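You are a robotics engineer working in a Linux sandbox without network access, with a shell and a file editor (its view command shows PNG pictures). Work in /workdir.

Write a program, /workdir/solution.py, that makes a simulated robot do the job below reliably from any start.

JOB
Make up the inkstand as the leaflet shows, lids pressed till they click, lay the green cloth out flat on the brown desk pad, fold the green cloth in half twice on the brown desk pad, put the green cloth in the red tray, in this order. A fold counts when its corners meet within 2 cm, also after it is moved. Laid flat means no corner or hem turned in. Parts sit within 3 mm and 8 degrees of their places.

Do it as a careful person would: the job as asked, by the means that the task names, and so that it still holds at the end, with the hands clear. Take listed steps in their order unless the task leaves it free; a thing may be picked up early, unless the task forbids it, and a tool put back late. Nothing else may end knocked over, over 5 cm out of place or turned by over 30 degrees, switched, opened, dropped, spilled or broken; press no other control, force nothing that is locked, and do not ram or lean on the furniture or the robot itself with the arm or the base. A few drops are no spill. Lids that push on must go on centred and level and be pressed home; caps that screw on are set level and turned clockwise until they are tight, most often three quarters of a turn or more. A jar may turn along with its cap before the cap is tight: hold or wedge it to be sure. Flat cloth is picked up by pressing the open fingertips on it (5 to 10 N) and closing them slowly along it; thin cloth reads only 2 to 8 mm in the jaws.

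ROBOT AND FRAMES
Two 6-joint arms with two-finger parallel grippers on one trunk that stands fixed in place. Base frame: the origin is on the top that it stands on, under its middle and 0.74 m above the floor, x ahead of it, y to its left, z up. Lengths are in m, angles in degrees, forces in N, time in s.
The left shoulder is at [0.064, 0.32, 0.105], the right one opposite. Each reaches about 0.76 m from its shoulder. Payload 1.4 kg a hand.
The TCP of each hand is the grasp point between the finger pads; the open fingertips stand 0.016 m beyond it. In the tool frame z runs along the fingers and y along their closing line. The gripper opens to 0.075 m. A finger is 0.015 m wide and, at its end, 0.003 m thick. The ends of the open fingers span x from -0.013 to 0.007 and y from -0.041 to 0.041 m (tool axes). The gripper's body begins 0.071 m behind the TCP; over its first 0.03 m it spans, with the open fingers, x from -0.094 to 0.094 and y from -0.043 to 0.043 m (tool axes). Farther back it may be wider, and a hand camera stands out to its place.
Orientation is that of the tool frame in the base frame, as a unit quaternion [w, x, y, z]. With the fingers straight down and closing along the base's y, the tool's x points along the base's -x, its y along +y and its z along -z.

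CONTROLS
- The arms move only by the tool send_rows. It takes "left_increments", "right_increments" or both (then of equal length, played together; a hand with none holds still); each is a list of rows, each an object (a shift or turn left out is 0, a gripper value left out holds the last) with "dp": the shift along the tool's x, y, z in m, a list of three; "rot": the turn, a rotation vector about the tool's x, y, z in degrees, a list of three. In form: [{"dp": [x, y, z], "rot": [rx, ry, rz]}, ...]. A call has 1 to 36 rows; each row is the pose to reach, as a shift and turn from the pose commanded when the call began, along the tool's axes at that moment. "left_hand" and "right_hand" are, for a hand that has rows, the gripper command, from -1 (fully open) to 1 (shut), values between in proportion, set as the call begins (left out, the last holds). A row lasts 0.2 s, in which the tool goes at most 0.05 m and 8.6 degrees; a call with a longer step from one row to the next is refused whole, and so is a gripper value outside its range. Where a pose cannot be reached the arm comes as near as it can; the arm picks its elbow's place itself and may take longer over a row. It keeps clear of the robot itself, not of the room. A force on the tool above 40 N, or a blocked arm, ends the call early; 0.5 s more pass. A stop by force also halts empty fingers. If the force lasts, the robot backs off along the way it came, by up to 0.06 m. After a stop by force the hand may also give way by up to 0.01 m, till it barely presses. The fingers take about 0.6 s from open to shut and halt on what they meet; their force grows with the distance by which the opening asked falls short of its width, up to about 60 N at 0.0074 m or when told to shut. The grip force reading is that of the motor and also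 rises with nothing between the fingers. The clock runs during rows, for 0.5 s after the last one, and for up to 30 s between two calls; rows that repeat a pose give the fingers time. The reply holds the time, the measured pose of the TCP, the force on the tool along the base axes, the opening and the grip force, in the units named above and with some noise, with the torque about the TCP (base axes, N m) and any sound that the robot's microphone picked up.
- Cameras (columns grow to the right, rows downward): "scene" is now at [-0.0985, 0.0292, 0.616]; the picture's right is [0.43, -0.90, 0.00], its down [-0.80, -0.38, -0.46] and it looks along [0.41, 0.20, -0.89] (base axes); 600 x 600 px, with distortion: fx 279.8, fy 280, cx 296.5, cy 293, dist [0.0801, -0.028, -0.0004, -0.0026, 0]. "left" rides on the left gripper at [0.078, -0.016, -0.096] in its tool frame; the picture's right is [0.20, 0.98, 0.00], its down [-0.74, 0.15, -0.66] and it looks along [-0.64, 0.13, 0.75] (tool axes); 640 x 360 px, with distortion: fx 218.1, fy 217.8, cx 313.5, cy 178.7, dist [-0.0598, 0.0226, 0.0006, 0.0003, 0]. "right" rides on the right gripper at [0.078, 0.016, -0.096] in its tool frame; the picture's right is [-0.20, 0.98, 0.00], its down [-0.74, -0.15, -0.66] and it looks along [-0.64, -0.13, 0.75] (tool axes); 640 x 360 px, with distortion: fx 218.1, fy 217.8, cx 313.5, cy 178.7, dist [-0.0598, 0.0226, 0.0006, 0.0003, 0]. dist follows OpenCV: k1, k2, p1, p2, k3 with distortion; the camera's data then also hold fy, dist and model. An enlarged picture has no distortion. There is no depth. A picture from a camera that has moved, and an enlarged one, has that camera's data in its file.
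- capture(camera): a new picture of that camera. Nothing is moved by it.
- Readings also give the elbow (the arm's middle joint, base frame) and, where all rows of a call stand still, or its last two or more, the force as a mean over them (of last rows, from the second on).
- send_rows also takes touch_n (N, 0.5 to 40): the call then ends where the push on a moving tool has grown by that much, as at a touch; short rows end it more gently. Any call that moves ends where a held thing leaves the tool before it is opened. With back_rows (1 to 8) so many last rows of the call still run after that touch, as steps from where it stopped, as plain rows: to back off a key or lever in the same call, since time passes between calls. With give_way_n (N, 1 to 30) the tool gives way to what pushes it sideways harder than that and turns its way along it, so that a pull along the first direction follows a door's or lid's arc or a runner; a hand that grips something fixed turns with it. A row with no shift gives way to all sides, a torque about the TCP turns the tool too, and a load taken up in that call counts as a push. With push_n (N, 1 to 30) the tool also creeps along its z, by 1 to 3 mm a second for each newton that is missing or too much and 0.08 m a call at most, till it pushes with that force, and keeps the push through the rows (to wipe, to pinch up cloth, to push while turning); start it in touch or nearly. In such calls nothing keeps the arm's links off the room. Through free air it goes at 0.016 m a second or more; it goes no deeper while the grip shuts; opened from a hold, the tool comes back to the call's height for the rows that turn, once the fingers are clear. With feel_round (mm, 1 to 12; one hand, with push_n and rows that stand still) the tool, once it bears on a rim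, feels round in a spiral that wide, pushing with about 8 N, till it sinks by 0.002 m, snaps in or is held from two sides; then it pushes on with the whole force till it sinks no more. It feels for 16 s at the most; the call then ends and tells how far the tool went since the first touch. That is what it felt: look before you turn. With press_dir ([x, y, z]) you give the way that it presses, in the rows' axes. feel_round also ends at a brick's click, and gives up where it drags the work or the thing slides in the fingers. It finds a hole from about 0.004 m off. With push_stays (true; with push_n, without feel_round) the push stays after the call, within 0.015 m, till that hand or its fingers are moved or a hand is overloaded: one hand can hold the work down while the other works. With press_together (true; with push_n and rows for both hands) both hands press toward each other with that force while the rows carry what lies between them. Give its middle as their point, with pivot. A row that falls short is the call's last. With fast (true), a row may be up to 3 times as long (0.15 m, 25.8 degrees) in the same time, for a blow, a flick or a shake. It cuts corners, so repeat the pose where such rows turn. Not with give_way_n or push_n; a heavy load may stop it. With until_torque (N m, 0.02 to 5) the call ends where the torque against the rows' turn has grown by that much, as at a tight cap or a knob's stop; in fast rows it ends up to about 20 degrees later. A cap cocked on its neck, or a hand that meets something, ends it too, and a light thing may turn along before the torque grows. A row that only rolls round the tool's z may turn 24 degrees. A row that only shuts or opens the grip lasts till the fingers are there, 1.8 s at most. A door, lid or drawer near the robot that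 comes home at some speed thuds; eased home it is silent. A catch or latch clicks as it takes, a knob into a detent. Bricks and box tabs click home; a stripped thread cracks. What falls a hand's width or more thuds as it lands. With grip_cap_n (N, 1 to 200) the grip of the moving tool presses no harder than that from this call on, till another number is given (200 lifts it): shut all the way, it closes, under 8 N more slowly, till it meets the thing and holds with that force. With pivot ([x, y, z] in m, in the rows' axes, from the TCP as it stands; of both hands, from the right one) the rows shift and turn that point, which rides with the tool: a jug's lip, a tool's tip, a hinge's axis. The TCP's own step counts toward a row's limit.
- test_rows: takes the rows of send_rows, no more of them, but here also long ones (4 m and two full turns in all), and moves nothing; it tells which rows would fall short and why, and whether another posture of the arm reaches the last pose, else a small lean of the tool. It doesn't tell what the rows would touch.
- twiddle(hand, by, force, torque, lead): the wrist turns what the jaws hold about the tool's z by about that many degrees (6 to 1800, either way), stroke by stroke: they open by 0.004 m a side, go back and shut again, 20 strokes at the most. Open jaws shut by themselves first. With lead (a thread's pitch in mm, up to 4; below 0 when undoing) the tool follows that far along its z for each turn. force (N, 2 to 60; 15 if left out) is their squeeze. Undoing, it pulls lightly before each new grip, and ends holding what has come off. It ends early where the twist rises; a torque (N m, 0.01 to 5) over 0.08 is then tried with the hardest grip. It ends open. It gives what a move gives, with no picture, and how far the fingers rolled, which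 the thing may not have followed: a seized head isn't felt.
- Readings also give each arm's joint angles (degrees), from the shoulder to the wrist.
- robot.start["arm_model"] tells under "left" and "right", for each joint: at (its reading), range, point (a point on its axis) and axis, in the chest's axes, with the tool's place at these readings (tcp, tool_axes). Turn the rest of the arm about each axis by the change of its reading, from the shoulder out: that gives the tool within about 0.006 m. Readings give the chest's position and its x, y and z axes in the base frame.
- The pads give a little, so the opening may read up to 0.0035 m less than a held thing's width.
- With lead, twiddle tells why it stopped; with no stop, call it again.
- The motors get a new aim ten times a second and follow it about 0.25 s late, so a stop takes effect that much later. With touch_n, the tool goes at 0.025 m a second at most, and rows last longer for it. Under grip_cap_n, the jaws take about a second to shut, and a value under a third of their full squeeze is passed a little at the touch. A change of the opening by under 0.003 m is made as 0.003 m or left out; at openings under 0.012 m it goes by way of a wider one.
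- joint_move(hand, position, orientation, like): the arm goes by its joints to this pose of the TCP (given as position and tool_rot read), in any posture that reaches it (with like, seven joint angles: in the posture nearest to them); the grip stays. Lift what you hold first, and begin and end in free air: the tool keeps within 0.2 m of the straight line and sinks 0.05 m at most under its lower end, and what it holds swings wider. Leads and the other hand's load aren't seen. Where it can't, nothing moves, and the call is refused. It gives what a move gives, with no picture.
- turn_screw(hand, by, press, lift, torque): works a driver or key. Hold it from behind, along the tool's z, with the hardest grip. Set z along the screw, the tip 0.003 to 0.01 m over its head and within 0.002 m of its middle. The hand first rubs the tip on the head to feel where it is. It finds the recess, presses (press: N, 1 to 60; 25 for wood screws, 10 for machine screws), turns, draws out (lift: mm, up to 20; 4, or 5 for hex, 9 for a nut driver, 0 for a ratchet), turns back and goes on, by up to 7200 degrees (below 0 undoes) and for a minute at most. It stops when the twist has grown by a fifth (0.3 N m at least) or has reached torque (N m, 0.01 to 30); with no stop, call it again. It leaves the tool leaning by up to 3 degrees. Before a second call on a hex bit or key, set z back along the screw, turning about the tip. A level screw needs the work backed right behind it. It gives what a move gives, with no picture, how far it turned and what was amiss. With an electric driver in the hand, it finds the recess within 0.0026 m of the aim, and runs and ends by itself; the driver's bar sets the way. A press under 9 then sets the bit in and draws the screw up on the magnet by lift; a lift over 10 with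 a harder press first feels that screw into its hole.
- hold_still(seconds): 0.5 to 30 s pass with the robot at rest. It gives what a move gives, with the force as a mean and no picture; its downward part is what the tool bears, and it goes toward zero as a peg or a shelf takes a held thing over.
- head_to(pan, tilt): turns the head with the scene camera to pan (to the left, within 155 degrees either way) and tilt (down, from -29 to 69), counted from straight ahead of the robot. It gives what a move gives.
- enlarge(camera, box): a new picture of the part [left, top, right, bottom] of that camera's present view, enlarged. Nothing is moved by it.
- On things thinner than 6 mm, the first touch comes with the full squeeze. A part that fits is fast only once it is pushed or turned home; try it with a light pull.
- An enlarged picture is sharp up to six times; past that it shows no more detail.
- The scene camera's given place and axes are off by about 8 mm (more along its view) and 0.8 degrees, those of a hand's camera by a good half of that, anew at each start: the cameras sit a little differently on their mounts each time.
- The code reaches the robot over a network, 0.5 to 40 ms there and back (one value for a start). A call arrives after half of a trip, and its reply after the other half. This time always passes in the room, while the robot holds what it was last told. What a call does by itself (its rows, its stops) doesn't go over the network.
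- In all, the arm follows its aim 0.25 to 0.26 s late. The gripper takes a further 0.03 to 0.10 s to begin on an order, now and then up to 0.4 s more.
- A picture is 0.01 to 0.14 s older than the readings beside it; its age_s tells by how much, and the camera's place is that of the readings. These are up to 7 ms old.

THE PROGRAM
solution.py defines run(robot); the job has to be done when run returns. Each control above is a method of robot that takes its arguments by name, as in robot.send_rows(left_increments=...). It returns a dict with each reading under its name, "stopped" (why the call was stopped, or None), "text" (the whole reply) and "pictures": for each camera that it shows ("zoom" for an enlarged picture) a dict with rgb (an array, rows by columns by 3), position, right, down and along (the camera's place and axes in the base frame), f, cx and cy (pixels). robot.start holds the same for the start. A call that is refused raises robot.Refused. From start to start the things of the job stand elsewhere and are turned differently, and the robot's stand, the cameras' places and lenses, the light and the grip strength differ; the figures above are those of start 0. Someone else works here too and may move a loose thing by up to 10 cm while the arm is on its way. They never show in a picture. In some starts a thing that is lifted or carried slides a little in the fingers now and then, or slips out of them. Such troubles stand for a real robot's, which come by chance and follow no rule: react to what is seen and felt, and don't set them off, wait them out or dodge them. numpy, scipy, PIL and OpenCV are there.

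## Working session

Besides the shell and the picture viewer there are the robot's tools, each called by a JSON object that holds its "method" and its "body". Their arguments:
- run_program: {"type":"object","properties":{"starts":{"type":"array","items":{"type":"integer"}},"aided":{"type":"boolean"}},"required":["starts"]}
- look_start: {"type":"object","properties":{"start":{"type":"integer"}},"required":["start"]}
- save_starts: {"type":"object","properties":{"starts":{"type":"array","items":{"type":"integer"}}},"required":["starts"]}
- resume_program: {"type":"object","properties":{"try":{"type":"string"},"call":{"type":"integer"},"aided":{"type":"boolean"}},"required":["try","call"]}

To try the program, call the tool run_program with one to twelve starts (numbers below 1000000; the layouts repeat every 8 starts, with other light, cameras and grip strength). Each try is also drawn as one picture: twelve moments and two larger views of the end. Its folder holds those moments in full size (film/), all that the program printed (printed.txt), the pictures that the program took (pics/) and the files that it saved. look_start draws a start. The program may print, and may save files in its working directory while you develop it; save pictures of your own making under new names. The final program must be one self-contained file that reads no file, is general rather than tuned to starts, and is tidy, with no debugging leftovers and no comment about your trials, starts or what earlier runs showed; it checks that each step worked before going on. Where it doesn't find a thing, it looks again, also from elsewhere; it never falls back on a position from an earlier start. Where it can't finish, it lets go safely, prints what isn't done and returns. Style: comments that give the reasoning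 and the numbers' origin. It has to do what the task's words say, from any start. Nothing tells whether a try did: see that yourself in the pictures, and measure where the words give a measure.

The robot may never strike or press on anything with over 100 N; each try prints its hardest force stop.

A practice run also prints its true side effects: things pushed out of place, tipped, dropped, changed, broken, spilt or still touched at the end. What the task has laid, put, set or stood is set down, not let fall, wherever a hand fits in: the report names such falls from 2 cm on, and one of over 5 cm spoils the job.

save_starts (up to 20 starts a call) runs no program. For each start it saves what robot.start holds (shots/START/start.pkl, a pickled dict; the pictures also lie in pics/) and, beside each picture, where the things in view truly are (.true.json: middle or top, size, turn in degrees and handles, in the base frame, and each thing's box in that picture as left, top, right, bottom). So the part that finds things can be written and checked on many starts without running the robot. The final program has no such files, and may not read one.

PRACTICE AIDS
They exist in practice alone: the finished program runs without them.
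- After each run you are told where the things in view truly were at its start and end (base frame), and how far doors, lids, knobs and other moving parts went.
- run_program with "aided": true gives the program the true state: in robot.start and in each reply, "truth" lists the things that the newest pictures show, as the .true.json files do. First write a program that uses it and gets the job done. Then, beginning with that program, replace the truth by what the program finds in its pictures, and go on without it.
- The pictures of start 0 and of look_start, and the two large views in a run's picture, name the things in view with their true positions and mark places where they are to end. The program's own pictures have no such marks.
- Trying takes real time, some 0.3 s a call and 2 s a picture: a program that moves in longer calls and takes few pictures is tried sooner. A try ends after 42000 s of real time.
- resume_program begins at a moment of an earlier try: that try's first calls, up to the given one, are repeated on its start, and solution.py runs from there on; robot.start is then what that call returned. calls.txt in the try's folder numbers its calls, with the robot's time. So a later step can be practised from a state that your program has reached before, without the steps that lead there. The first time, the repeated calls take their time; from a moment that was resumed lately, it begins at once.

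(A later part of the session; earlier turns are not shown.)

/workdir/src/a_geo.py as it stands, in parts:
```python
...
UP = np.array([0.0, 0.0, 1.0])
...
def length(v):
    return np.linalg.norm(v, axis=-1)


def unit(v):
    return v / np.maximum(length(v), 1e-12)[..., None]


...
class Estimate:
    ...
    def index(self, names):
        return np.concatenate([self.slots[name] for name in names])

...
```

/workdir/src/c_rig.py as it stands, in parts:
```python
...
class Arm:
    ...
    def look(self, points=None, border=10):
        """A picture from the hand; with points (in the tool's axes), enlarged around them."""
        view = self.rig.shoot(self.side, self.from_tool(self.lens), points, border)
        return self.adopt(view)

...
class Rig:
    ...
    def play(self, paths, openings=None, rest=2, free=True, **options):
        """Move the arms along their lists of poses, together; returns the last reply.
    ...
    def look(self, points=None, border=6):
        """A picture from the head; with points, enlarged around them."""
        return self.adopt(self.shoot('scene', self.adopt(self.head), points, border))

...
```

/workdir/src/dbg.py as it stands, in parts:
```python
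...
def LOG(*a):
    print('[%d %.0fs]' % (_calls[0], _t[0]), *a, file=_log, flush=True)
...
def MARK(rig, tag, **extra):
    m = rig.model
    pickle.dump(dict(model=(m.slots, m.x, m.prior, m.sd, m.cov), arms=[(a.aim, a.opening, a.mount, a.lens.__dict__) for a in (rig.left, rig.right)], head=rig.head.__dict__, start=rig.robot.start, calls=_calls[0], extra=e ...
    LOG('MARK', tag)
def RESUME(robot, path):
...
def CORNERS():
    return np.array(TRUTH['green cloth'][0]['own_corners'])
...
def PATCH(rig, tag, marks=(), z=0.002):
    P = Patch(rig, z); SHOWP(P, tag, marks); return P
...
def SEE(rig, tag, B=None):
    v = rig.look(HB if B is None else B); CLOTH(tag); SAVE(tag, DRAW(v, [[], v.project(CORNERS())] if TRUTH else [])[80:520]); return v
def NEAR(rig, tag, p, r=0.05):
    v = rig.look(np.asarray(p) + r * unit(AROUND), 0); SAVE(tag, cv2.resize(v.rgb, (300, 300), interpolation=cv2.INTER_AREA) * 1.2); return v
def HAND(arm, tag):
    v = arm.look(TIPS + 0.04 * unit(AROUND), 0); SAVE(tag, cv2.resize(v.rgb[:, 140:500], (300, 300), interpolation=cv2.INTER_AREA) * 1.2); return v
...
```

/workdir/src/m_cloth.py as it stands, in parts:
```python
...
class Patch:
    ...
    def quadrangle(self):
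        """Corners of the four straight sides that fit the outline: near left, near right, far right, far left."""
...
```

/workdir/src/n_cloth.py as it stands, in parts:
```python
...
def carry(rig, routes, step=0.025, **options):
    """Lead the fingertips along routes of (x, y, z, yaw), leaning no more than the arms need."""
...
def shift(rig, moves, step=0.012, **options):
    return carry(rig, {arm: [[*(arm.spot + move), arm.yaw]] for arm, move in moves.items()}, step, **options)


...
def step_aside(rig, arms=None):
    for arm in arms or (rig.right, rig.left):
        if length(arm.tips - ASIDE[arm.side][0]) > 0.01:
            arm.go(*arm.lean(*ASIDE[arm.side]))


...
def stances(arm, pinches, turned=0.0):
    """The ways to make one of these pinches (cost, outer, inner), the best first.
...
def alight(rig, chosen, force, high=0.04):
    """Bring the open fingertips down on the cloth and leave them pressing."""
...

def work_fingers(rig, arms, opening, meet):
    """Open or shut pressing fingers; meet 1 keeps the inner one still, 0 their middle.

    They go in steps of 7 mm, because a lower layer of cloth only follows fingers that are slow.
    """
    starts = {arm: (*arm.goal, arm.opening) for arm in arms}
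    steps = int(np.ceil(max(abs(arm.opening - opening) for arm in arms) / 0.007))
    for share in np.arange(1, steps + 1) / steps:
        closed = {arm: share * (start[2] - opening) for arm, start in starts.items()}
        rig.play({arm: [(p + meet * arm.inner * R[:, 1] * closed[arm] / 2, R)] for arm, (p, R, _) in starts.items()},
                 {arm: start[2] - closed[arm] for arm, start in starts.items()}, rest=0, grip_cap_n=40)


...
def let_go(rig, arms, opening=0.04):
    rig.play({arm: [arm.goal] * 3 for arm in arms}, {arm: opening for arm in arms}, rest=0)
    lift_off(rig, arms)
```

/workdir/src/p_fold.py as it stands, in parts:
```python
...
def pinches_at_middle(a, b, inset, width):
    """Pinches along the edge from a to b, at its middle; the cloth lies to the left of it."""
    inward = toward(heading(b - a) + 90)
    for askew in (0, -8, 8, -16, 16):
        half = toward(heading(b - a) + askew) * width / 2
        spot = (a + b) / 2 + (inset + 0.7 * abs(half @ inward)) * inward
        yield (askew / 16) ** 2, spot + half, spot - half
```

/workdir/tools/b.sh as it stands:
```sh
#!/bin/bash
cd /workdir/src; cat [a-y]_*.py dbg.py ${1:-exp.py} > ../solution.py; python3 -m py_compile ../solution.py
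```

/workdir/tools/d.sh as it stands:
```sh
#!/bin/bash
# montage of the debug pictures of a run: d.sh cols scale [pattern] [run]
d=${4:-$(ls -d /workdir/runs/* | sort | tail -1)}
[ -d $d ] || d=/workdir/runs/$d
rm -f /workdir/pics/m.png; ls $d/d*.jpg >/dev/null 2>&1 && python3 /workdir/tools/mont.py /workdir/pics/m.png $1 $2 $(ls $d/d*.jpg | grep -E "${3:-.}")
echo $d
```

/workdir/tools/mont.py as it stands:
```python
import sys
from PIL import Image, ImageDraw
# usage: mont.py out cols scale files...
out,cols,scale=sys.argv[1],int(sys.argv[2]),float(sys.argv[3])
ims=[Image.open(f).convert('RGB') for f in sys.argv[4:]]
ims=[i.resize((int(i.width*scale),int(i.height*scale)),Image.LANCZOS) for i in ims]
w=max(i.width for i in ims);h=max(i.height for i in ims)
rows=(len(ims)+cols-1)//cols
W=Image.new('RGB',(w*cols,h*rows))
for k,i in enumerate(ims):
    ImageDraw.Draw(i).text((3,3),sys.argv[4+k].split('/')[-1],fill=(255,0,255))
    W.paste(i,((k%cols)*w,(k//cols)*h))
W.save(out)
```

```bash
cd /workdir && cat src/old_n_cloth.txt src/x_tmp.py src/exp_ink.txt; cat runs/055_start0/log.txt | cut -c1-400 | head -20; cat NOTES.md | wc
```

```text
# --------------------------------------------------------- handling cloth

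def standing(spot, z, yaw, pitch):
    """The pose in which the ends of the fingers bear on either side of a spot."""
    R = down(yaw, pitch)
    return at(spot, z) - R @ [np.interp(pitch, [-5, 5], [HEEL, TOE]), 0, TIP], R


def pinch_pose(arm, outer, inner, others=()):
    """How to stand with the fingertips on two places: a score up to 1, and the hand's yaw and pitch."""
    best, out, opening = (-np.inf, 0, 0), arm.outward(inner), length(outer - inner)
    square = heading(outer - inner) + 90
    for yaw in out + wrap(square + np.arange(0, 360, 7.5) - out):
        for pitch in range(-35, 56, 5):
            cost = (wrap(yaw - square, 180) / 40) ** 2 + (pitch / 70) ** 2 + ((yaw - out) / 400) ** 2
            if abs(yaw - out) <= 105 and 1 - cost > best[0]:
                poses = [standing(inner, -0.004, yaw, pitch), standing((outer + inner) / 2, 0.04, yaw, pitch)]
                ease = min(1.0, *(arm.ease(pose, others, opening) for pose in poses))
                best = max(best, (1 - 4 * (1 - ease) - cost, yaw, pitch))
    return best


def hover(arm, outer, inner, high=0.04, others=None):
    """Bring the two fingertips over two places of the cloth."""
    score, arm.yaw, arm.pitch = pinch_pose(arm, outer, inner, arm.other.balls() if others is None else others)
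    if score < -1:
        raise Trouble('the %s hand cannot get at the cloth' % arm.side)
    spot, arm.opening = (outer + inner) / 2, length(outer - inner) - 0.003
    arm.spot, arm.inner = spot, np.sign(toward(arm.yaw + 90) @ (inner - outer))
    path = arm.way(*arm.lean(at(spot, high), arm.yaw, arm.pitch))
    arm.follow(path + arm.line(*standing(spot, 0.035, arm.yaw, arm.pitch), start=path[-1]), arm.opening)
    if score < 0.8: LOG('hover', arm.side, spot, 'score %.2f yaw %.0f pitch %.0f' % (score, arm.yaw, arm.pitch))


def alight(arm, force):
    arm.move(*standing(arm.spot, 0.006, arm.yaw, arm.pitch), 0.015)
    press(arm, force)


def gather(arm, meet=1.0):
    """Shut the pressing fingers on a ridge of cloth; meet 1 keeps the inner one still, 0 their middle."""
    (p, R), opening = arm.goal, arm.opening
    slide = meet * arm.inner * R[:, 1] * opening / 2
    try:
        push(arm, [(p + slide * min(k / 3, 1), R) for k in range(1, 7)], 7, 0.0, grip_cap_n=40)
        if arm.width > EMPTY:
            arm.move(arm.goal[0] + 0.012 * UP + 0.4 * slide)
    except Trouble:
        pass
    LOG('pinch', arm.side, arm.spot, 'yaw %.0f pitch %.0f' % (arm.yaw, arm.pitch), 'width', arm.width)
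    if arm.width > EMPTY:
        return True
    let_go(arm.rig, [arm])
    return False


def pinch(arm, outer, inner, meet=1.0, high=0.04):
    hover(arm, outer, inner, high)
    alight(arm, 7)
    return gather(arm, meet)


def carry(rig, routes, step=0.025, **options):
    """Lead the fingertips along routes of (x, y, z, yaw), leaning as little as can be."""
    routes = {arm: np.array([[*(arm.goal[0] + arm.goal[1] @ TIPS), arm.yaw], *route], float) for arm, route in routes.items()}
    counts = np.max([np.ceil(length(np.diff(route[:, :3], axis=0)) / 0.05 + 1e-6) for route in routes.values()], 0)
    stations = {}
    for arm, route in routes.items():
        fine = np.concatenate([np.linspace(a, b, int(n) + 1)[1:] for a, b, n in zip(route, route[1:], counts)])
        stations[arm], arm.yaw = [arm.lean(point[:3], point[3], arm.pitch) for point in fine], route[-1, 3]
        if min(arm.ease(q) for q in stations[arm]) < 0.6: LOG('carry', arm.side, 'tilt', [int(np.degrees(np.arccos(-q[1][2, 2]))) for q in stations[arm]], 'ease %.2f' % min(arm.ease(q) for q in stations[arm]))
    return rig.travel(stations, step, free=False, **options)


def carry_between(rig, way, yaws, **options):
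    """Lead both hands through stations of (x, y, z, span, turn): their middle, distance and turn from y."""
    return carry(rig, {arm: [[*(np.array([x, y]) + k * span / 2 * toward(turned + 90)), z, yaw + turned]
                             for x, y, z, span, turned in way]
                       for arm, k, yaw in zip((rig.left, rig.right), (1, -1), yaws)}, **options)


def tauten(rig, place, yaws, least, most):
    """Lift the cloth and draw the hands apart until it pulls; returns the span at which it is just taut."""
    L, R = rig.left, rig.right
    middle, turned = (L.tips + R.tips) / 2, wrap(heading(L.tips - R.tips) - 90)
    carry_between(rig, [(*(middle[:2] + place[:2]) / 2, 0.7 * place[2], least, turned / 2), (*place, least, 0)], yaws)
    pulls = [(R.force[1] - L.force[1]) / 2]
    for span in np.linspace(least, most, 2 + int(abs(most - least) / 0.015))[1:]:
        carry_between(rig, [(*place, span, 0)], yaws)
        pulls.append((R.force[1] - L.force[1]) / 2)
        if pulls[-1] > 4:
            span -= pulls[-1] / 400
            break
    LOG('tauten %.3f %.3f -> %.3f' % (least, most, span), np.array(pulls))
    return span


def lift_off(rig, arms):
    rig.travel({arm: [arm.lean(arm.tips + [0, 0, 0.05], arm.yaw, arm.pitch)] for arm in arms})


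def let_go(rig, arms, opening=0.04):
    rig.play({arm: [arm.goal] * 3 for arm in arms}, {arm: opening for arm in arms}, rest=0)
    lift_off(rig, arms)


def step_aside(rig, arms=None):
    for arm in arms or (rig.right, rig.left):
        if length(arm.tips - ASIDE[arm.side][0]) > 0.01:
            arm.go(*arm.lean(*ASIDE[arm.side]))


def slide(rig, moves):
    """Press lightly on the cloth and draw it over the desk; moves gives each hand's start and end."""
    for arm, (start, _) in moves.items():
        arm.yaw, arm.pitch, arm.opening = 0.0, 0.0, 0.01
        path = arm.way(*arm.lean(at(start, 0.04), 0.0))
        arm.follow(path + arm.line(*arm.lean(at(start, 0.007), 0.0), 0.015, path[-1]), arm.opening)
        press(arm, 4)
    carry(rig, {arm: [[*end, arm.tips[2], 0.0]] for arm, (_, end) in moves.items()}, 0.015)
    lift_off(rig, list(moves))


def put_down(rig):
    """After a mishap, lay whatever the hands still hold on the pad."""
    for arm in (rig.left, rig.right):
        if arm.opening == 0 and arm.width <= EMPTY:
            arm.grip(0.04)
    holding = [arm for arm in (rig.left, rig.right) if arm.opening == 0]
    free = [arm for arm in (rig.right, rig.left) if arm not in holding]
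    if any(arm.tips[2] < 0.03 for arm in free):
        lift_off(rig, free)
    for arm in free:
        step_aside(rig, [arm])
    if holding:
        shift = np.array([0.26, 0.15]) - np.mean([arm.tips[:2] for arm in holding], 0)
        try:
            carry(rig, {arm: [[*(arm.tips[:2] + shift), z, arm.yaw] for z in (max(arm.tips[2], 0.15), 0.03)] for arm in holding})
        except Trouble:
            pass
        let_go(rig, holding)


# -------------------------------------------------------- spreading cloth

def pinch_corner(arm, patch, i, way):
    """Pinch a hem at its corner; after a miss, look again and reach further in."""
    for depth in (0.009, 0.013, 0.018):
        if pinch(arm, *patch.along_hem(i, way, depth)):
            return depth + GATHER
        step_aside(arm.rig, [arm])
        last, patch = patch.rim[i], PATCH(arm.rig, 'again')
        i = max(patch.vertices(), key=lambda k: patch.cornerness(k) - length(patch.rim[k] - last) / 0.04)
    raise Trouble('the corner cannot be pinched')


def open_up(rig, patch):
    L, R = rig.left, rig.right
    i = max(patch.vertices(), key=lambda i: patch.cornerness(i) - max(0, length(patch.rim[i] - FOOT['right'][:2]) - 0.54) / 0.04)
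    if patch.area > 0.3 * CLOTH_SIDE ** 2:
        pinch_corner(R, patch, i, max((1, -1), key=lambda way: pinch_pose(R, *patch.along_hem(i, way))))
    else:
        tip = patch.view.on_level(patch.view.project(at(patch.rim[i], 0.002)), 0.008)[:2]
        if not pinch(R, tip + 0.001 * patch.inward(i), tip + 0.042 * patch.inward(i), 0.0, 0.10):
            raise Trouble('the corner cannot be pinched')
    route = [[0.28, 0.18, 0.25], [0.31, 0.20, 0.43], [0.30, 0.09, 0.37], [0.30, -0.05, 0.22], [0.30, -0.15, 0.09]]
    carry(rig, {R: [[*point, R.outward(point)] for point in route]}, 0.03)
    for _ in range(3):
        patch = Patch(rig)
        far = length(at(patch.rim, 0) - R.tips)
        tip = max(patch.vertices(), key=lambda i: far[i] + 0.05 * patch.cornerness(i))
        grips = [patch.along_hem(tip + way * round(0.055 / STRIDE), way, 0.012) for way in (1, -1)]
        grip = max(grips, key=lambda grip: pinch_pose(L, *grip, R.balls())[0] + 5 * length(grip[1] - R.tips[:2]))
        SHOWP(patch, 'kite', grip)
        if pinch(L, *grip, high=0.06):
            break
        step_aside(rig, [L])
    else:
        raise Trouble('the hem cannot be pinched')
    yaws = (-45, 55)
    span = tauten(rig, np.array([0.30, 0.15, 0.28]), yaws, min(length(L.tips - R.tips), 0.31), 0.33)
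    carry_between(rig, [(0.23, 0.14, 0.26, span, -8), (0.25, 0.14, 0.21, span, -5), (0.33, 0.16, 0.10, span, 5), (0.36, 0.17, 0.025, span, 10)], yaws)
    let_go(rig, [L, R])


def near_hem(rig, patch):
    for sure, i, j in patch.hems():
        if sure > 0.02 and abs(wrap(heading(patch.rim[i] - patch.rim[j]) - 90)) < 70:
            if min(pinch_pose(rig.left, *patch.along_hem(i, 1))[0], pinch_pose(rig.right, *patch.along_hem(j, -1))[0]) > -0.5:
                return i, j


LANE = 0.175


def lay_out(rig, patch, i, j):
    L, R = rig.left, rig.right
    span = CLOTH_SIDE - pinch_corner(R, patch, j, -1) - pinch_corner(L, patch, i, 1)
    L.pitch = R.pitch = 0
    span = tauten(rig, np.array([0.40, LANE, 0.32]), (0, 0), span, span + 0.035)
    carry_between(rig, [(x, LANE, z, span, 0) for x, z in [(0.48, 0.28), (0.49, 0.12), (0.41, 0.04), (0.25, 0.028)]], (0, 0))
    carry_between(rig, [(0.26, LANE, 0.006, span - 0.04, 0)], (0, 0), step=0.01)
    for arm in (L, R):
        press(arm, 5)
    inner = {arm: arm.tips for arm in (L, R)}
    carry(rig, {arm: [[*(inner[arm] + [0, k * GATHER / 2, 0]), 0]] for arm, k in ((L, 1), (R, -1))}, 0.009,
          openings={L: GATHER, R: GATHER})
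    carry(rig, {arm: [[*(inner[arm] + [-0.04, k * (GATHER / 2 + 0.02), 0]), 0]] for arm, k in ((L, 1), (R, -1))}, 0.012)
    lift_off(rig, [L, R])


def corner_gaps(patch, corners):
    return length(patch.rim - corners[:, None]).min(1)


def spread_out(rig, rounds=7):
    L, R = rig.left, rig.right
    home = rig.model['pad'][0] + PAD_SIDE / 2 - CLOTH_SIDE
    stretched = False
    for _ in range(rounds):
        step_aside(rig)
        patch = PATCH(rig, 'free')
        q = patch.quadrangle()
        sides, gaps, ragged = length(q - np.roll(q, -1, 0)), corner_gaps(patch, q), patch.off_sides(q).min(0).max()
        LOG([(patch.rim[i].round(3).tolist(), int(patch.angles(0.012)[i]), int(patch.angles(0.03)[i]), round(patch.cornerness(i), 2), round(length(CORNERS()[:, :2] - patch.rim[i]).min(), 3)) for i in patch.vertices(125)])
        LOG('sides', sides, 'gaps', gaps, 'ragged %.3f' % ragged)
        MARK(rig, 'free%d' % _calls[0])
        if patch.area > 0.95 * CLOTH_SIDE ** 2 and q[:2, 0].mean() < home + 0.015:
            return patch
        try:
            hem = near_hem(rig, patch)
            if sides[[0, 2]].min() > 0.295 and gaps[:2].max() < 0.012 and ragged < 0.015 and patch.area > 0.6 * CLOTH_SIDE ** 2:
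                LOG('DO draw in')
                ahead = unit(q[3] - q[0] + q[2] - q[1]) * 0.025
                slide(rig, {arm: (q[1] + (q[0] - q[1]) * share + ahead, [home + 0.025, LANE + (share - 0.5) * CLOTH_SIDE])
                            for arm, share in ((R, 0.06), (L, 0.60))})
            elif hem and sides[2] > 0.295 and patch.area > 0.65 * CLOTH_SIDE ** 2 and not stretched:
                LOG('DO stretch')
                stretched = True
                slide(rig, {arm: (patch.within(patch.rim[i], 0.012), [0.21, LANE + k * (CLOTH_SIDE / 2 - 0.012)])
                            for arm, i, k in ((R, hem[1], -1), (L, hem[0], 1))})
            elif hem:
                LOG('DO lay out')
                stretched = False
                lay_out(rig, patch, *hem)
            else:
                LOG('DO open up')
                stretched = True
                open_up(rig, patch)
        except Trouble as trouble:
            LOG('TROUBLE', trouble)
            put_down(rig)
    raise Trouble('the cloth does not come to lie flat')


# ---------------------------------------------------------- folding cloth

def first_fold(rig, patch):
    L, R = rig.left, rig.right
    q = patch.quadrangle()
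    for arm, a, b in ((R, q[1], q[2]), (L, q[0], q[3])):
        spot, along = (a + b) / 2 + 0.018 * unit(q.mean(0) - (a + b) / 2), unit(b - a) * GATHER / 2
        if not pinch(arm, spot + along, spot - along, 0.0):
            raise Trouble('a hem cannot be pinched')
    span, yaws = length(L.tips - R.tips) + 0.003, (90 * np.sign(L.yaw), 90)
    carry_between(rig, [(x, y, z, span, turned) for x, y, z, turned in
                        [(0.27, LANE, 0.10, 0), (0.33, 0.18, 0.16, 0), (0.48, 0.20, 0.16, 0), (0.48, 0.20, 0.06, 0), (0.43, 0.20, 0.025, 0),
                         (0.33, 0.185, 0.02, 15), (0.27, 0.168, 0.02, 15), (0.234, 0.16, 0.006, 15)]], yaws)
    let_go(rig, [L, R], 0.06)


def calibrate(rig):
    L, R = rig.left, rig.right
    rig.turn_head(30, 60)
    learn_pad(rig)
    R.swing([0.36, -0.03, 0.17], down(50, 25))
    R.swing([0.33, 0.03, 0.12], down(85, 15))
    learn_fingertips(R)
    for p, o in [([0.33, 0.03, 0.12], (85, 15)), ([0.30, -0.06, 0.15], (70, 5)), ([0.20, -0.04, 0.15], (120, 5)), ([0.28, 0.04, 0.14], (10, 5, 15)), ([0.32, 0.06, 0.22], (60, 30)), ([0.34, 0.16, 0.12], (60, 30)), ([0.33, -0.05, 0.10], (140, 0, -15))]:
        R.swing(p, down(*o)); learn_from(R, [PAD_MARK])
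    R.swing([0.38, -0.25, 0.15], down(10, 10))
    L.swing([0.2, 0.55, 0.2], down(20, 25))
    L.swing([0.33, 0.33, 0.2], down(0, 25))
    L.swing([0.33, 0.28, 0.12], down(-85))
    learn_fingertips(L)
    for p, o in [([0.33, 0.28, 0.12], (-85, 0)), ([0.31, 0.12, 0.13], (-45, 5)), ([0.28, 0.22, 0.16], (0, 5)), ([0.31, 0.33, 0.15], (45, 5)), ([0.18, 0.10, 0.14], (-100, 10))]:
        L.swing(p, down(*o)); learn_from(L, [PAD_MARK])
    L.swing([0.33, 0.33, 0.2], down(0, 25))
def main(robot):
    rig = Rig(Spy(robot)); L, R = rig.left, rig.right
    rig.turn_head(30, 60); learn_pad(rig)
    rig.model.observe(['pad'], lambda x: (x - [0.2, 0.215, 0]) / [1e-4, 1e-4, 0.01])
    L.swing([0.10, 0.56, 0.26], down(165, 35, -25)); SAVE('leaf', L.look().rgb)
    L.swing([0.16, 0.58, 0.20], down(70, 30))
    L.swing([0.36, 0.33, 0.20], down(0, 25))
    L.swing([0.32, 0.31, 0.05], down(0)); LOG(learn_fingertips(L))
    for p, o in [([0.33, 0.28, 0.13], (-85, 0)), ([0.18, 0.10, 0.15], (-100, 10)), ([0.31, 0.12, 0.14], (-45, 5)), ([0.31, 0.30, 0.16], (30, 0))]:
        L.swing(p, down(*o)); learn_from(L, [PAD_MARK])
    ink = Inkstand(rig); ink.survey(ink.parts)
    rig.model.add('base', ink.base[:3], [0.005, 0.005, 1.5])
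    for u, z, yaw, pitch in [(0.0, 0.09, -60, 0), (0.02, 0.08, 0, 0), (-0.01, 0.10, 50, 0), (0.08, 0.09, 0, 12)]:
        L.go(placed([u, 0, z], ink.base), down(L.outward(ink.base) + yaw, pitch)); learn_from(L, [BASE_MARK])
    ink.base = np.r_[rig.model['base'], 0, 0, 0]
    ink.make_up()
[225 344s] stance left [0.3606 0.1922] cost 0.00 yaw 16 pitch 0
[237 359s]    >> send_rows ['stopped in row 1 (left hand): the held thing left the tool; the commanded pose is now the measured one']
[237 359s] FAILED Trouble('stopped in row 1 (left hand): the held thing left the tool; the commanded pose is now the measured one') [('main', 1804), ('play', 794)]
     27     784    4660
```

```bash
cd /workdir && cat src/a_geo.py src/d_cal.py
```

```text
import copy
import functools

import cv2
import numpy as np
from scipy import ndimage
from scipy.spatial.distance import cdist
from scipy.spatial.transform import Rotation


class Trouble(Exception):
    """A step has not gone as it should."""


# ---------------------------------------------------------------- geometry

UP = np.array([0.0, 0.0, 1.0])


def rot(axis, degrees):
    c, s = np.cos(np.radians(degrees)), np.sin(np.radians(degrees))
    if axis == 'x':
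        return np.array([[1, 0, 0], [0, c, -s], [0, s, c]])
    if axis == 'y':
        return np.array([[c, 0, s], [0, 1, 0], [-s, 0, c]])
    return np.array([[c, -s, 0], [s, c, 0], [0, 0, 1]])


def turn(vector):
    return Rotation.from_rotvec(np.array(vector, float), degrees=True).as_matrix()


def turn_of(R):
    return Rotation.from_matrix(R).as_rotvec(degrees=True)


def wrap(angle, period=360.0):
    return (angle + period / 2) % period - period / 2


def length(v):
    return np.linalg.norm(v, axis=-1)


def unit(v):
    return v / np.maximum(length(v), 1e-12)[..., None]


def heading(v):
    return float(np.degrees(np.arctan2(v[1], v[0])))


def toward(degrees):
    return np.array([np.cos(np.radians(degrees)), np.sin(np.radians(degrees))])


def at(xy, z):
    """Points of the desk's plane, raised to the height z."""
    xy = np.asarray(xy, float)[..., :2]
    return np.concatenate([xy, np.broadcast_to(z, xy.shape[:-1])[..., None]], -1)


def down(yaw, pitch=0.0, roll=0.0):
    """Fingers down, the hand's camera facing the heading yaw; pitch swings the tips that way."""
    return rot('z', yaw) @ rot('y', -pitch) @ rot('x', roll) @ np.diag([-1.0, 1.0, -1.0])


def pose_of(where):
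    """The pose (p, R) of a place, which is (x, y, yaw) and may go on with z and tilts about x and y."""
    x, y, yaw, z, *tilts = np.r_[where, 0, 0, 0][:6]
    return np.array([x, y, z]), turn([*tilts, 0]) @ rot('z', yaw)


def placed(points, where):
    """Points given in a thing's own axes, for the thing standing at this place."""
    p, R = pose_of(where)
    return np.asarray(points, float) @ R.T + p


# -------------------------------------------------------------- kinematics

# Link sizes and ranges as robot.start['arm_model'] gives them; its third joint does not move.
FOOT = {'left': np.array([0.06, 0.30, 0.105]), 'right': np.array([0.06, -0.30, 0.105])}
SHOULDER_OUT, UPPER_ARM, FOREARM, WRIST = 0.02, 0.264, np.array([0.245, 0.0, 0.06]), 0.074
TCP_FROM_WRIST = np.array([0.044, 0.0, 0.1663])
RANGES = np.array([[-148, 173], [-88, 118], [2, 175], [-88, 88], [2, 178], [-118, 118]], float)
ELBOW_STRAIGHT = np.degrees(np.arctan2(FOREARM[2], FOREARM[0]))
MIRROR = {'left': -1.0, 'right': 1.0}


def forward(side, q):
    """Pose (p, R) of the TCP at the joint angles q."""
    m = MIRROR[side]
    R = rot('z', m * q[0])
    p = FOOT[side] + R[:, 0] * SHOULDER_OUT
    for angle, link in ((q[1], [0, 0, UPPER_ARM]), (q[2] - 90, FOREARM), (q[3], [WRIST, 0, 0])):
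        R = R @ rot('y', angle)
        p = p + R @ link
    R = R @ rot('z', m * (90 - q[4])) @ rot('x', m * q[5]) @ rot('y', 90)
    return p + R @ TCP_FROM_WRIST, R


def inverse(side, p, R):
    """Joint angles (elbow up) for a pose of the TCP; too far out, the arm is just stretched."""
    m = MIRROR[side]
    wrist = p - R @ TCP_FROM_WRIST - FOOT[side]
    azimuth = heading(wrist)
    R = rot('z', -azimuth) @ R
    swing = np.degrees(np.arcsin(np.clip(R[1, 2], -1, 1)))
    pitch = wrap(heading([R[0, 2], -R[2, 2]]) - 90) + 90
    out = length(wrist[:2]) - SHOULDER_OUT - WRIST * np.cos(np.radians(pitch))
    up = wrist[2] + WRIST * np.sin(np.radians(pitch))
    span, fore = np.hypot(out, up), length(FOREARM)
    bend = np.arccos(np.clip((span ** 2 - UPPER_ARM ** 2 - fore ** 2) / (2 * UPPER_ARM * fore), -1, 1))
    lift = np.arccos(np.clip((span ** 2 + UPPER_ARM ** 2 - fore ** 2) / (2 * UPPER_ARM * span), -1, 1))
    shoulder, elbow = np.degrees(np.arctan2(out, up) - lift), np.degrees(bend) + ELBOW_STRAIGHT
    roll = heading(((rot('y', pitch) @ rot('z', swing)).T @ R[:, 1])[1:])
    return np.array([m * azimuth, shoulder, elbow, pitch - shoulder - elbow + 90, 90 - m * swing, m * roll])


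def chain(a, b, n):
    """A row of n balls (x, y, z, radius) from the ball a to the ball b."""
    return np.add(a, np.outer(np.arange(n) / max(n - 1, 1), np.subtract(b, a)))


def gap(balls, others):
    """The least distance between two sets of balls."""
    return (cdist(balls[:, :3], others[:, :3]) - balls[:, 3:] - others[:, 3]).min() if len(others) else 1.0


def carried(balls, pose):
    """Balls that are given in the tool's axes, for the tool in this pose."""
    return np.c_[balls[:, :3] @ pose[1].T + pose[0], balls[:, 3]]


@functools.lru_cache(None)
def hand_balls(side, opening):
    """Balls that fill the gripper and its camera, laid over their pictures from the head."""
    camera_y, jaw = MIRROR[side] * 0.016, opening / 2
    balls = [chain([0.078, camera_y, -0.096, 0.020], [0.078, camera_y, -0.096, 0.020], 1),
             chain([0.055, camera_y, -0.108, 0.010], [0.0, 0.0, -0.135, 0.010], 4),
             chain([-0.044, 0, -0.115, 0.036], [-0.044, 0, -0.175, 0.042], 3)]
    for s in (-1, 1):
        balls += [chain([-0.005, s * 0.028, -0.086, 0.017], [-0.080, s * 0.028, -0.086, 0.017], 5),
                  chain([0.001, s * (jaw + 0.003), 0.004, 0.005], [-0.004, s * (jaw + 0.014), -0.055, 0.014], 6),
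                  chain([-0.012, s * (jaw + 0.003), -0.016, 0.004], [-0.045, s * (jaw + 0.008), -0.062, 0.010], 4)]
    return np.concatenate(balls)


def link_balls(side, p, R):
    """Balls that fill an arm: first its foot and upper arm, then its forearm and wrist.

    They are as wide as the room that the robot keeps clear of itself, as test_rows tells it.
    """
    q, (x, y, _) = inverse(side, p, R), FOOT[side]
    plane = rot('z', MIRROR[side] * q[0])
    shoulder = FOOT[side] + plane[:, 0] * SHOULDER_OUT
    elbow = shoulder + plane @ rot('y', q[1]) @ [0, 0, UPPER_ARM]
    wrist = elbow + plane @ rot('y', q[1] + q[2] - 90) @ FOREARM
    return (np.r_[chain([x, y - 0.075, 0.03, 0.043], [x, y + 0.075, 0.03, 0.043], 7),
                  chain([x, y, 0.02, 0.06], [x, y, 0.08, 0.064], 3), chain([*shoulder, 0.046], [*elbow, 0.040], 9)],
            np.r_[chain([*elbow, 0.062], [*wrist, 0.056], 8),
                  chain([*wrist, 0.056], [*(p - R @ TCP_FROM_WRIST), 0.056], 3)])


# ----------------------------------------------------------- least squares

def jacobian(function, x, steps):
    base = function(x)
    return base, np.stack([(function(x + step) - base) / step.sum() for step in np.diag(steps)], -1)


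def descend(misfit, x):
    """The nearest least-squares minimum of a function of some angles (degrees)."""
    for _ in range(25):
        r, J = jacobian(misfit, x, np.full(len(x), 0.2))
        step = -np.linalg.lstsq(J, r, rcond=None)[0]
        step *= min(1, 15 / max(length(step), 1e-9))
        step = min((step * share for share in (1, 0.4, 0.15, 0.05, 0)), key=lambda step: length(misfit(x + step)))
        x = x + step
        if length(step) < 0.1:
            break
    return x


class Estimate:
    """Named groups of unknowns with priors, fitted to all observations by robust Gauss-Newton."""

    def __init__(self):
        self.slots, self.terms = {}, []
        self.x, self.prior, self.sd, self.cov = np.zeros(0), np.zeros(0), np.zeros(0), np.zeros((0, 0))

    def add(self, name, value, sd):
        old, sd = len(self.x), np.asarray(sd, float)
        value = np.broadcast_to(value, sd.shape)
        self.slots[name] = np.arange(old, old + len(sd))
        self.x, self.prior, self.sd = np.r_[self.x, value], np.r_[self.prior, value], np.r_[self.sd, sd]
        cov = np.diag(self.sd ** 2)
        cov[:old, :old] = self.cov
        self.cov = cov

    def __getitem__(self, name):
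        return self.x[self.slots[name]]

    def index(self, names):
        return np.concatenate([self.slots[name] for name in names])

    def belief(self, names):
        i = self.index(names)
        return self.x[i], self.cov[np.ix_(i, i)]

    def observe(self, names, residual):
        """Take in one more observation; residual gives its misfit in standard deviations."""
        self.terms.append((self.index(names), residual))
        for _ in range(12):
            H, g = np.diag(self.sd ** -2), (self.x - self.prior) * self.sd ** -2
            for i, term in self.terms:
                r, J = jacobian(term, self.x[i], self.sd[i] * 1e-3)
                weight = 1 / (1 + (r / max(1.5, 2 * np.median(np.abs(r)))) ** 2)
                H[np.ix_(i, i)] += J.T @ (J * weight[:, None])
                g[i] += J.T @ (r * weight)
            self.cov = np.linalg.inv(H)
            step = self.cov @ g
            self.x = self.x - step
            if np.abs(step / self.sd).max() < 0.01:
                break


# ------------------------------------------------------------ calibration

DESK = Plan((-0.10, -0.42), (0.50, 0.82), 0.004)  # all of the desk that lies before the arms
PAD_SIDE = 0.42
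PAD_OUTLINE = polygon(rectangle(0, 0, 0.0003, PAD_SIDE, PAD_SIDE), 70)
BROWN = np.array([1.0, -0.6, -0.4])  # the pad against the grey desk, in logarithms of red, green, blue


def find_fingertips(shown, gone, local):
    """Pixels of the two open fingertips: what is dark in one picture and not in the other."""
    a, b = (blur(view.rgb[..., 0], 0.8) ** 2 + 1 for view in (shown, gone))
    b *= np.median(a / b)
    dark = a < 0.35 * b
    if dark.sum() < 500:
        return None
    cover = cv2.resize((b - a) / np.maximum(b - np.median(a[dark]), 900), None, fx=3, fy=3, interpolation=cv2.INTER_CUBIC)
    labels, count = ndimage.label(ndimage.binary_opening(cover > 0.5, iterations=3))
    if count < 2:
        return None
    tips = []
    for label in 1 + np.argsort(np.bincount(labels.ravel())[1:])[-2:]:
        rays = local.rays((np.argwhere(labels == label)[:, ::-1] + 0.5) / 3 - 0.5)
        points = local.p - rays * (local.p[0] / rays[:, :1])  # on the plane of the two fingers
        end = points[:, 2].max()
        tips.append([0.0, points[points[:, 2] > end - 0.0015, 1].mean(), end])
    tips = np.array(sorted(tips, key=lambda tip: tip[1]))
    plausible = abs(tips[0, 2] - tips[1, 2]) < 0.003 and 0.06 < tips[1, 1] - tips[0, 1] < 0.1
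    return local.project(tips) if plausible else None


def learn_fingertips(arm):
    """Tie the hand's camera to its fingers. The hand must be open over a bright, plain ground."""
    around = np.array([[x, y, z] for x in (-0.004, 0.016) for y in (-0.052, 0.052) for z in (0.0, 0.03)])
    arm.grip(FULL_OPENING)
    shown = arm.look(around)
    arm.grip(0.004)
    gone = arm.look(around)
    arm.grip(FULL_OPENING)
    pixels = find_fingertips(shown, gone, arm.from_tool(shown))
    if pixels is None:
        return False
    # Where a finger's outline ends, measured against cameras calibrated by turning the wrist.
    tips = np.array([[0.0056, s * (shown.width / 2 + 0.00155), TIP] for s in (-1, 1)])
    arm.rig.model.observe(arm.unknowns[1:], lambda x: (arm.from_tool(shown, x).project(tips) - pixels).ravel() / 0.5)
    return True


def pad_alone(view, where, hidden):
    """A copy of a view with only the pad left on bare desk, and the mask of what hides its edge.

    The wooden rims of desk and trays have the pad's tint, only stronger, and would catch the outline.
    """
    hue = hues(view)
    inner = view.project(placed(at(Plan((-0.2, -0.2), (0.2, 0.2), 0.005).xy, 0.0), where))
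    inner = inner[view.inside(inner) & (sample(hidden, inner) == 0)]
    if len(inner) < 100:
        return view, np.ones_like(hidden)
    pad = opened((length(hue - commonest(sample(hue, inner), 0.04)) < 0.08) & (hidden == 0), 2.5)
    labels = ndimage.label(pad)[0]
    pad &= np.isin(labels, labels[opened(pad, 6)])
    ring = grown(pad, 8) & ~grown(pad, 3) & (view.rgb[..., 1] > np.median(view.rgb[pad, 1]))
    desk = length(hue - commonest(hue[ring], 0.04)) < 0.12
    on_edge = opened(~pad & ~desk, 2.5) & grown(pad, 3)
    alone = copy.copy(view)
    alone.rgb = np.where(grown(pad, 5)[..., None], view.rgb, np.median(view.rgb[ring & desk], 0))
    return alone, np.maximum(hidden, grown(on_edge, 4))


def learn_from(arm, marks):
    """Fit the arm's errors to one more picture of things of known shape; marks: (name, outline, tint, strong)."""
    model, view = arm.rig.model, arm.look()
    play = 'play %d' % len(model.slots)
    model.add(play, 0.0, PLAY_SD)
    used = False
    for name, outline, tint, strong in marks:
        names = arm.unknowns + [play, name]
        shown, hidden = view, arm.fingers_in(view)
        if name == 'pad':
            shown, hidden = pad_alone(view, model['pad'], hidden)
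        fit = EdgeFit(shown, lambda x, o=outline: arm.camera(view, x).project(placed(o, x[27:])),
                      *model.belief(names), tint, hidden, strong)
        DEBUG_FIT('learn ' + name, fit)
        if fit.count >= 40 and fit.share > 0.45 and fit.surprise < 7:
            model.observe(names, lambda x, f=fit: f.misfit(x) / 0.5)
            used = True
    return used


def learn_pad(rig):
    """Find the desk pad from the head and fit the head camera to its square."""
    where, score = locate(rig.look(), PAD_OUTLINE, 0.0, BROWN, 0.15, DESK, np.arange(-45, 45, 1.5))
    if score < 0.25:
        return False
    view = rig.look(placed(rectangle(0, 0, 0, PAD_SIDE, PAD_SIDE), where), 12)
    sd = [0.015, 0.015, 2.0]
    shown, hidden = pad_alone(view, where, np.zeros(view.rgb.shape[:2], np.float32))
    fit = EdgeFit(shown, lambda x: rig.head_camera(view, x).project(placed(PAD_OUTLINE, x[9:])),
                  np.r_[np.zeros(9), where], np.diag(np.r_[HEAD_CAMERA_SD, sd] ** 2), BROWN, hidden, 0.15)
    DEBUG_FIT('pad %.2f' % score, fit)
    if fit.share < 0.5:
        return False
    rig.model.add('pad', fit.x[9:], sd)
    rig.model.observe(['head camera', 'pad'], lambda x: fit.misfit(x) / 0.5)
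    return True


PAD_MARK = ('pad', PAD_OUTLINE, BROWN, 0.15)
```

```bash
cd /workdir && tail -18 runs/055_start0/calls.txt | cut -c1-330; ls runs/055_start0
```

```text
219 340.2 s send_rows
220 342.3 s send_rows
221 342.4 s capture
222 342.5 s enlarge
223 343.5 s hold_still
224 343.5 s capture
225 346.5 s send_rows
226 348.0 s send_rows
227 349.3 s send_rows
228 350.6 s send_rows
229 352.3 s send_rows
230 353.2 s send_rows
231 354.1 s send_rows
232 355.1 s send_rows
233 356.0 s send_rows
234 356.9 s send_rows
235 356.9 s capture
236 358.9 s send_rows
calls.txt
film
film.png
log.txt
pics
printed.txt
solution.py
```

```bash
cd /workdir && python3 - <<'E'
import re
s=open('src/n_cloth.py').read()
old=s[s.index("def work_fingers"):s.index("def gather")]
new='''def work_fingers(rig, arms, opening, meet=0, step=0.007, rest=0, cap=40):
    """Open or shut pressing fingers; meet 1 keeps the inner one still, 0 their middle.

    They go in steps, because a lower layer of cloth only follows fingers that are slow.
    """
    starts = {arm: (*arm.goal, arm.opening) for arm in arms}
    steps = max(1, int(np.ceil(max(abs(arm.opening - opening) for arm in arms) / step)))
    for share in np.arange(1, steps + 1) / steps:
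        closed = {arm: share * (start[2] - opening) for arm, start in starts.items()}
        poses = {arm: [(p + meet * arm.inner * R[:, 1] * closed[arm] / 2, R)] for arm, (p, R, _) in starts.items()}
        openings = {arm: start[2] - closed[arm] for arm, start in starts.items()}
        for _ in range(3):
            try:
                rig.play(poses, openings, rest=rest, free=False, grip_cap_n=cap)
                break
            except Trouble:  # a ridge that collapses between the fingers is taken for a thing lost
                pass


'''
open('src/n_cloth.py','w').write(s.replace(old,new))
E
cat > src/exp.py <<'E'
def main(robot):
    rig, _ = RESUME(robot, '/workdir/runs/041_start0/mark_strip.pkl'); L, R = rig.left, rig.right
    for off in (0, -3, -6, -9, -12, -15, 3, 6):
        rig.look(); c0 = CORNERS(); a, b = c0[0, :2], c0[1, :2]; along = unit(b - a); b = b + 0.003 * along
        alight(rig, stances(L, list(pinches_at_middle(a + along * off / 1000, b + along * off / 1000, 0.014, 0.062))[:1])[:1], 7, 0.025)
        D = lambda: (rig.look(), ((CORNERS() - c0)[[0, 3, 1, 2], :2] @ along * 1000).round())[1]
        work_fingers(rig, [L], 0.019, 0); d = D(); ws = []
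        for o, cap in ((0.0, 6), (0.0, 15), (0.0, 30)):
            work_fingers(rig, [L], o, 0, 1, 2, cap); ws.append(L.width)
        LOG('off', off, 'len %.3f' % length(b - a), 'lower at %.0f' % ((c0[2] + c0[3] - c0[0] - c0[1])[:2] @ along * 500 - 1.5), d, ws, D()); HAND(L, 'h')
        work_fingers(rig, [L], 0.062, 0); shift(rig, {L: 0.025 * UP})
    step_aside(rig); PATCH(rig, 'end')
E
tools/b.sh
```

```text
(no output)
```

{"method": "resume_program", "body": {"try": "041_start0", "call": 222, "aided": true}}

```text
start 0: the program ran to its end; ended at 611 s after 220 calls; force stops 0; side effects: none; picture: runs/056_start0/film.png
truly, at the start (base frame, m): inkstand base middle [0.11, 0.538, 0.015], turned 94.0 degrees; inkwell middle [0.278, 0.631, 0.027], turned 97.0 degrees; pen socket middle [0.375, 0.525, 0.022], turned 92.0 degrees; desk pen middle [0.355, 0.474, 0.066], turned 92.0 degrees; inkwell middle [0.35, 0.634, 0.027], turned 88.0 degrees; pen socket middle [0.259, 0.522, 0.022], turned 92.0 degrees; desk pen middle [0.283, 0.471, 0.066], turned 92.0 degrees; sand shaker middle [0.317, 0.524, 0.028], turned 92.0 degrees; inkwell lid middle [0.351, 0.574, 0.015], turned 92.0 degrees; inkwell lid middle [0.279, 0.571, 0.015], turned 92.0 degrees; green cloth middle [0.185, 0.217, 0.025], its own corners [[0.276, 0.157, 0.006], [0.256, 0.236, 0.001], [0.128, 0.3, 0.001], [0.152, 0.144, 0.001]], 18% lying open; brown desk pad top [0.2, 0.215, 0.0], turned 90.0 degrees; red tray inside top [0.235, -0.137, 0.005], turned 90.0 degrees; inkstand leaflet middle [-0.139, 0.569, 0.133], turned 78.0 degrees; red tray middle [0.235, -0.137, 0.011], turned 90.0 degrees; inkstand parts tray middle [0.316, 0.558, 0.019], turned 92.0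 degrees
truly, at the end (base frame, m): inkstand base middle [0.11, 0.538, 0.015], turned 94.0 degrees; inkwell middle [0.278, 0.631, 0.027], turned 97.0 degrees; pen socket middle [0.375, 0.525, 0.022], turned 92.0 degrees; desk pen middle [0.355, 0.474, 0.066], turned 92.0 degrees; inkwell middle [0.35, 0.634, 0.027], turned 88.0 degrees; pen socket middle [0.259, 0.522, 0.022], turned 92.0 degrees; desk pen middle [0.283, 0.471, 0.066], turned 92.0 degrees; sand shaker middle [0.317, 0.524, 0.028], turned 92.0 degrees; inkwell lid middle [0.351, 0.574, 0.015], turned 92.0 degrees; inkwell lid middle [0.279, 0.571, 0.015], turned 92.0 degrees; green cloth middle [0.293, 0.177, 0.002], its own corners [[0.407, 0.059, 0.001], [0.333, 0.329, 0.007], [0.326, 0.346, 0.001], [0.4, 0.046, 0.001]], 50% lying open; brown desk pad top [0.2, 0.215, 0.0], turned 90.0 degrees; red tray inside top [0.235, -0.137, 0.005], turned 90.0 degrees; inkstand parts tray middle [0.316, 0.558, 0.019], turned 92.0 degrees; red tray middle [0.235, -0.137, 0.011], turned 90.0 degrees
```

```bash
cd /workdir && d=$(tools/d.sh 5 0.8); cut -c1-200 $d/log.txt | grep -v stance
```

```text
[240 365s] off 0 len 0.313 lower at 6 [ 22.  21. -22. -22.] [0.0139, 0.0133, 0.0122] [ 24.  21. -27. -23.]
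[267 418s] off -3 len 0.302 lower at 7 [ 18.  22. -21. -17.] [0.013, 0.0031, 0.0031] [ 17.  19. -28. -19.]
[294 445s] off -6 len 0.306 lower at 8 [ 22.  18. -21. -23.] [0.0137, 0.0126, 0.0108] [ 22.  18. -26. -23.]
[321 470s] off -9 len 0.299 lower at 9 [ 19.  20. -20. -16.] [0.0142, 0.0133, 0.0122] [ 22.  20. -20. -16.]
[348 496s] off -12 len 0.301 lower at 10 [ 19.  23. -21. -18.] [0.0139, 0.0131, 0.0121] [ 22.  23. -21. -18.]
[375 534s] off -15 len 0.299 lower at 12 [ 19.  21. -21. -19.] [0.0137, 0.0128, 0.0113] [ 22.  21. -22. -20.]
[402 564s] off 3 len 0.299 lower at 11 [ 24.  20. -12. -16.] [0.0137, 0.0128, 0.0119] [ 27.  23. -13. -16.]
[429 598s] off 6 len 0.295 lower at 9 [ 22.  22. -19. -17.] [0.0032, 0.0032, 0.0029] [ 38.  21. -24. -21.]
[443 611s] CLOTH 9 end area 0.50 [[0.407, 0.059, 0.001], [0.333, 0.329, 0.007], [0.326, 0.346, 0.001], [0.4, 0.046, 0.001]] 0.5 0.016 {}
```

View /workdir/pics/m.png

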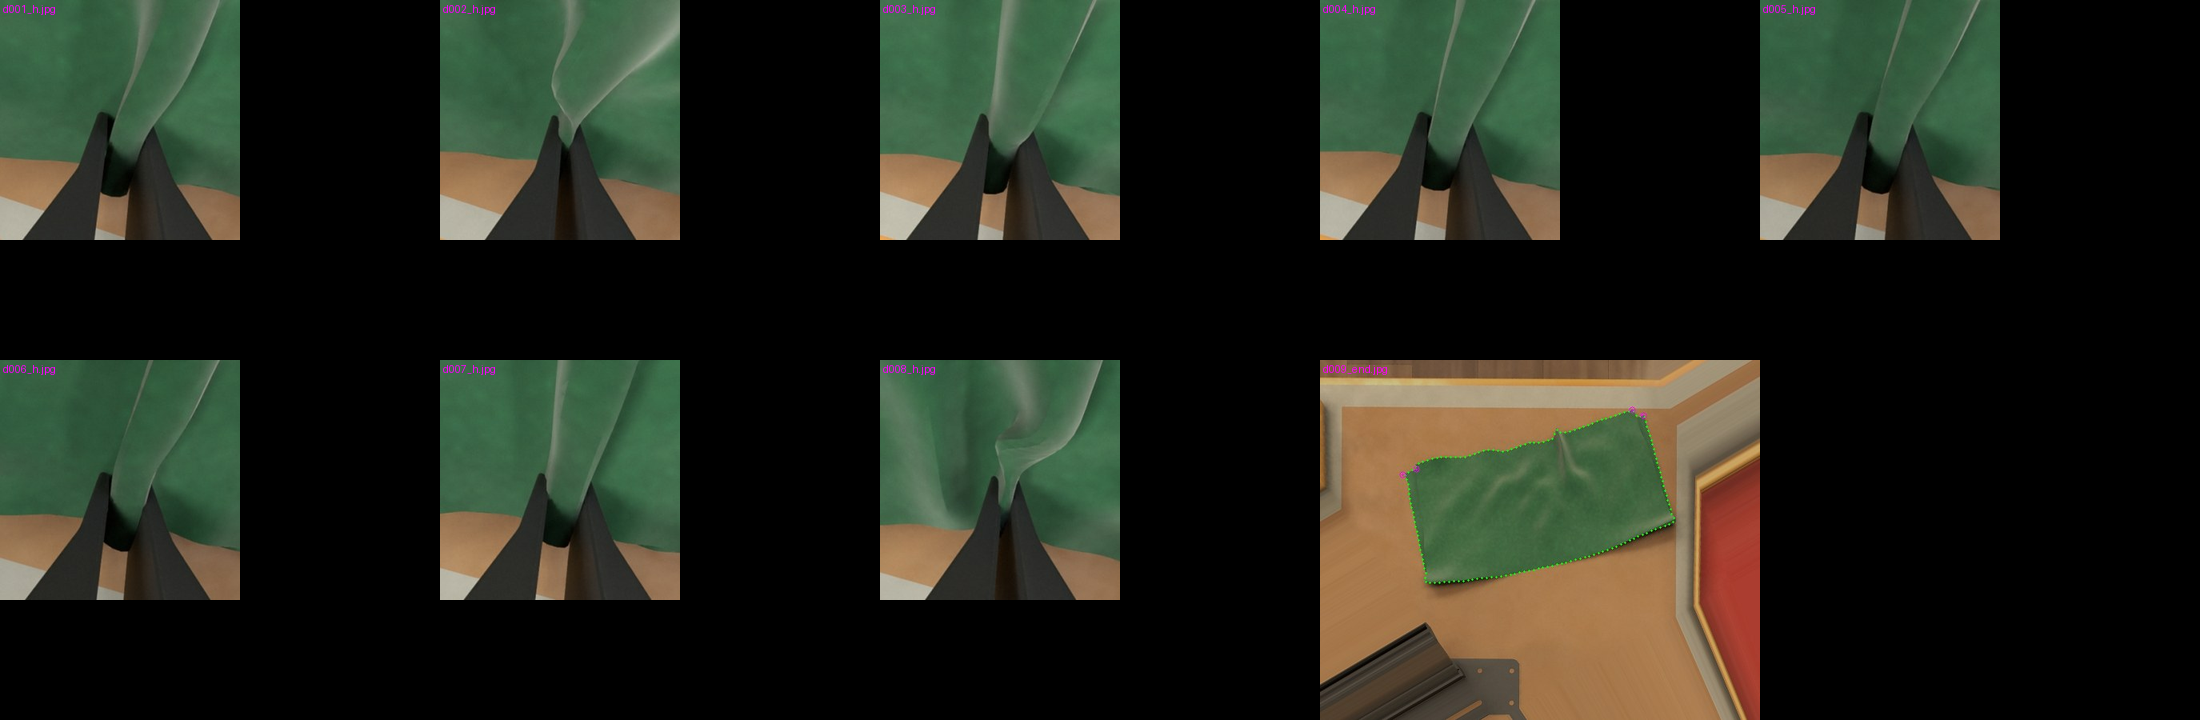

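```bash
cd /workdir && grep CLOTH runs/038_start0/log.txt | tail -1 | cut -c1-200; grep CLOTH runs/041_start0/log.txt | tail -1 | cut -c1-200; cat > src/exp.py <<'E'
def main(robot):
    rig, _ = RESUME(robot, '/workdir/runs/041_start0/mark_strip.pkl'); L, R = rig.left, rig.right
    P = PATCH(rig, 'strip'); q = P.quadrangle(); along = unit(q[3] - q[2]); c0 = CORNERS()
    LOG('centre err', ((c0[[0, 2], :2] + c0[[1, 3], :2]) / 2 - (q[2] + q[3]) / 2) @ along)
    alight(rig, stances(L, list(pinches_at_middle(q[2], q[3], 0.06, 0.055))[:1])[:1], 7, 0.025)
    D = lambda: (rig.look(), ((CORNERS() - c0)[[0, 3, 1, 2], :2] @ along * 1000).round())[1]
    work_fingers(rig, [L], 0.019, 0); LOG(D())
    work_fingers(rig, [L], 0.0, 0, 1, 2, 200); LOG(L.width, D()); HAND(L, 'h')
    s = L.spot; y0 = L.yaw
    carry(rig, {L: [[s[0], s[1], 0.08, y0]]}); SEE(rig, 'half')
    carry(rig, {L: [[s[0], s[1], 0.16, y0]]}); SEE(rig, 'up')
    carry(rig, {L: [[0.40, 0.2, 0.16, -90], [0.48, 0.2, 0.16, -90]]}); SEE(rig, 'hang')
    carry(rig, {L: [[x, 0.2, z, -90] for x, z in [(0.48, 0.06), (0.43, 0.025), (0.28, 0.02), (0.25, 0.008)]]}); SEE(rig, 'down')
    MARK(rig, 'down')
    let_go(rig, [L], 0.06); step_aside(rig); PATCH(rig, 'end'); NEAR(rig, 'n', [0.3, 0.2, 0], 0.12); MARK(rig, 'end')
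E
tools/b.sh
```

```text
[197 308s] CLOTH hang [[0.357, 0.188, 0.033], [0.32, 0.21, 0.038], [0.308, 0.283, 0.001], [0.293, 0.07, 0.001]] 0.2 0.19 {}
[230 358s] CLOTH low [[0.412, 0.069, 0.001], [0.347, 0.307, 0.005], [0.326, 0.34, 0.001], [0.41, 0.071, 0.001]] 0.42 0.036 {}
```

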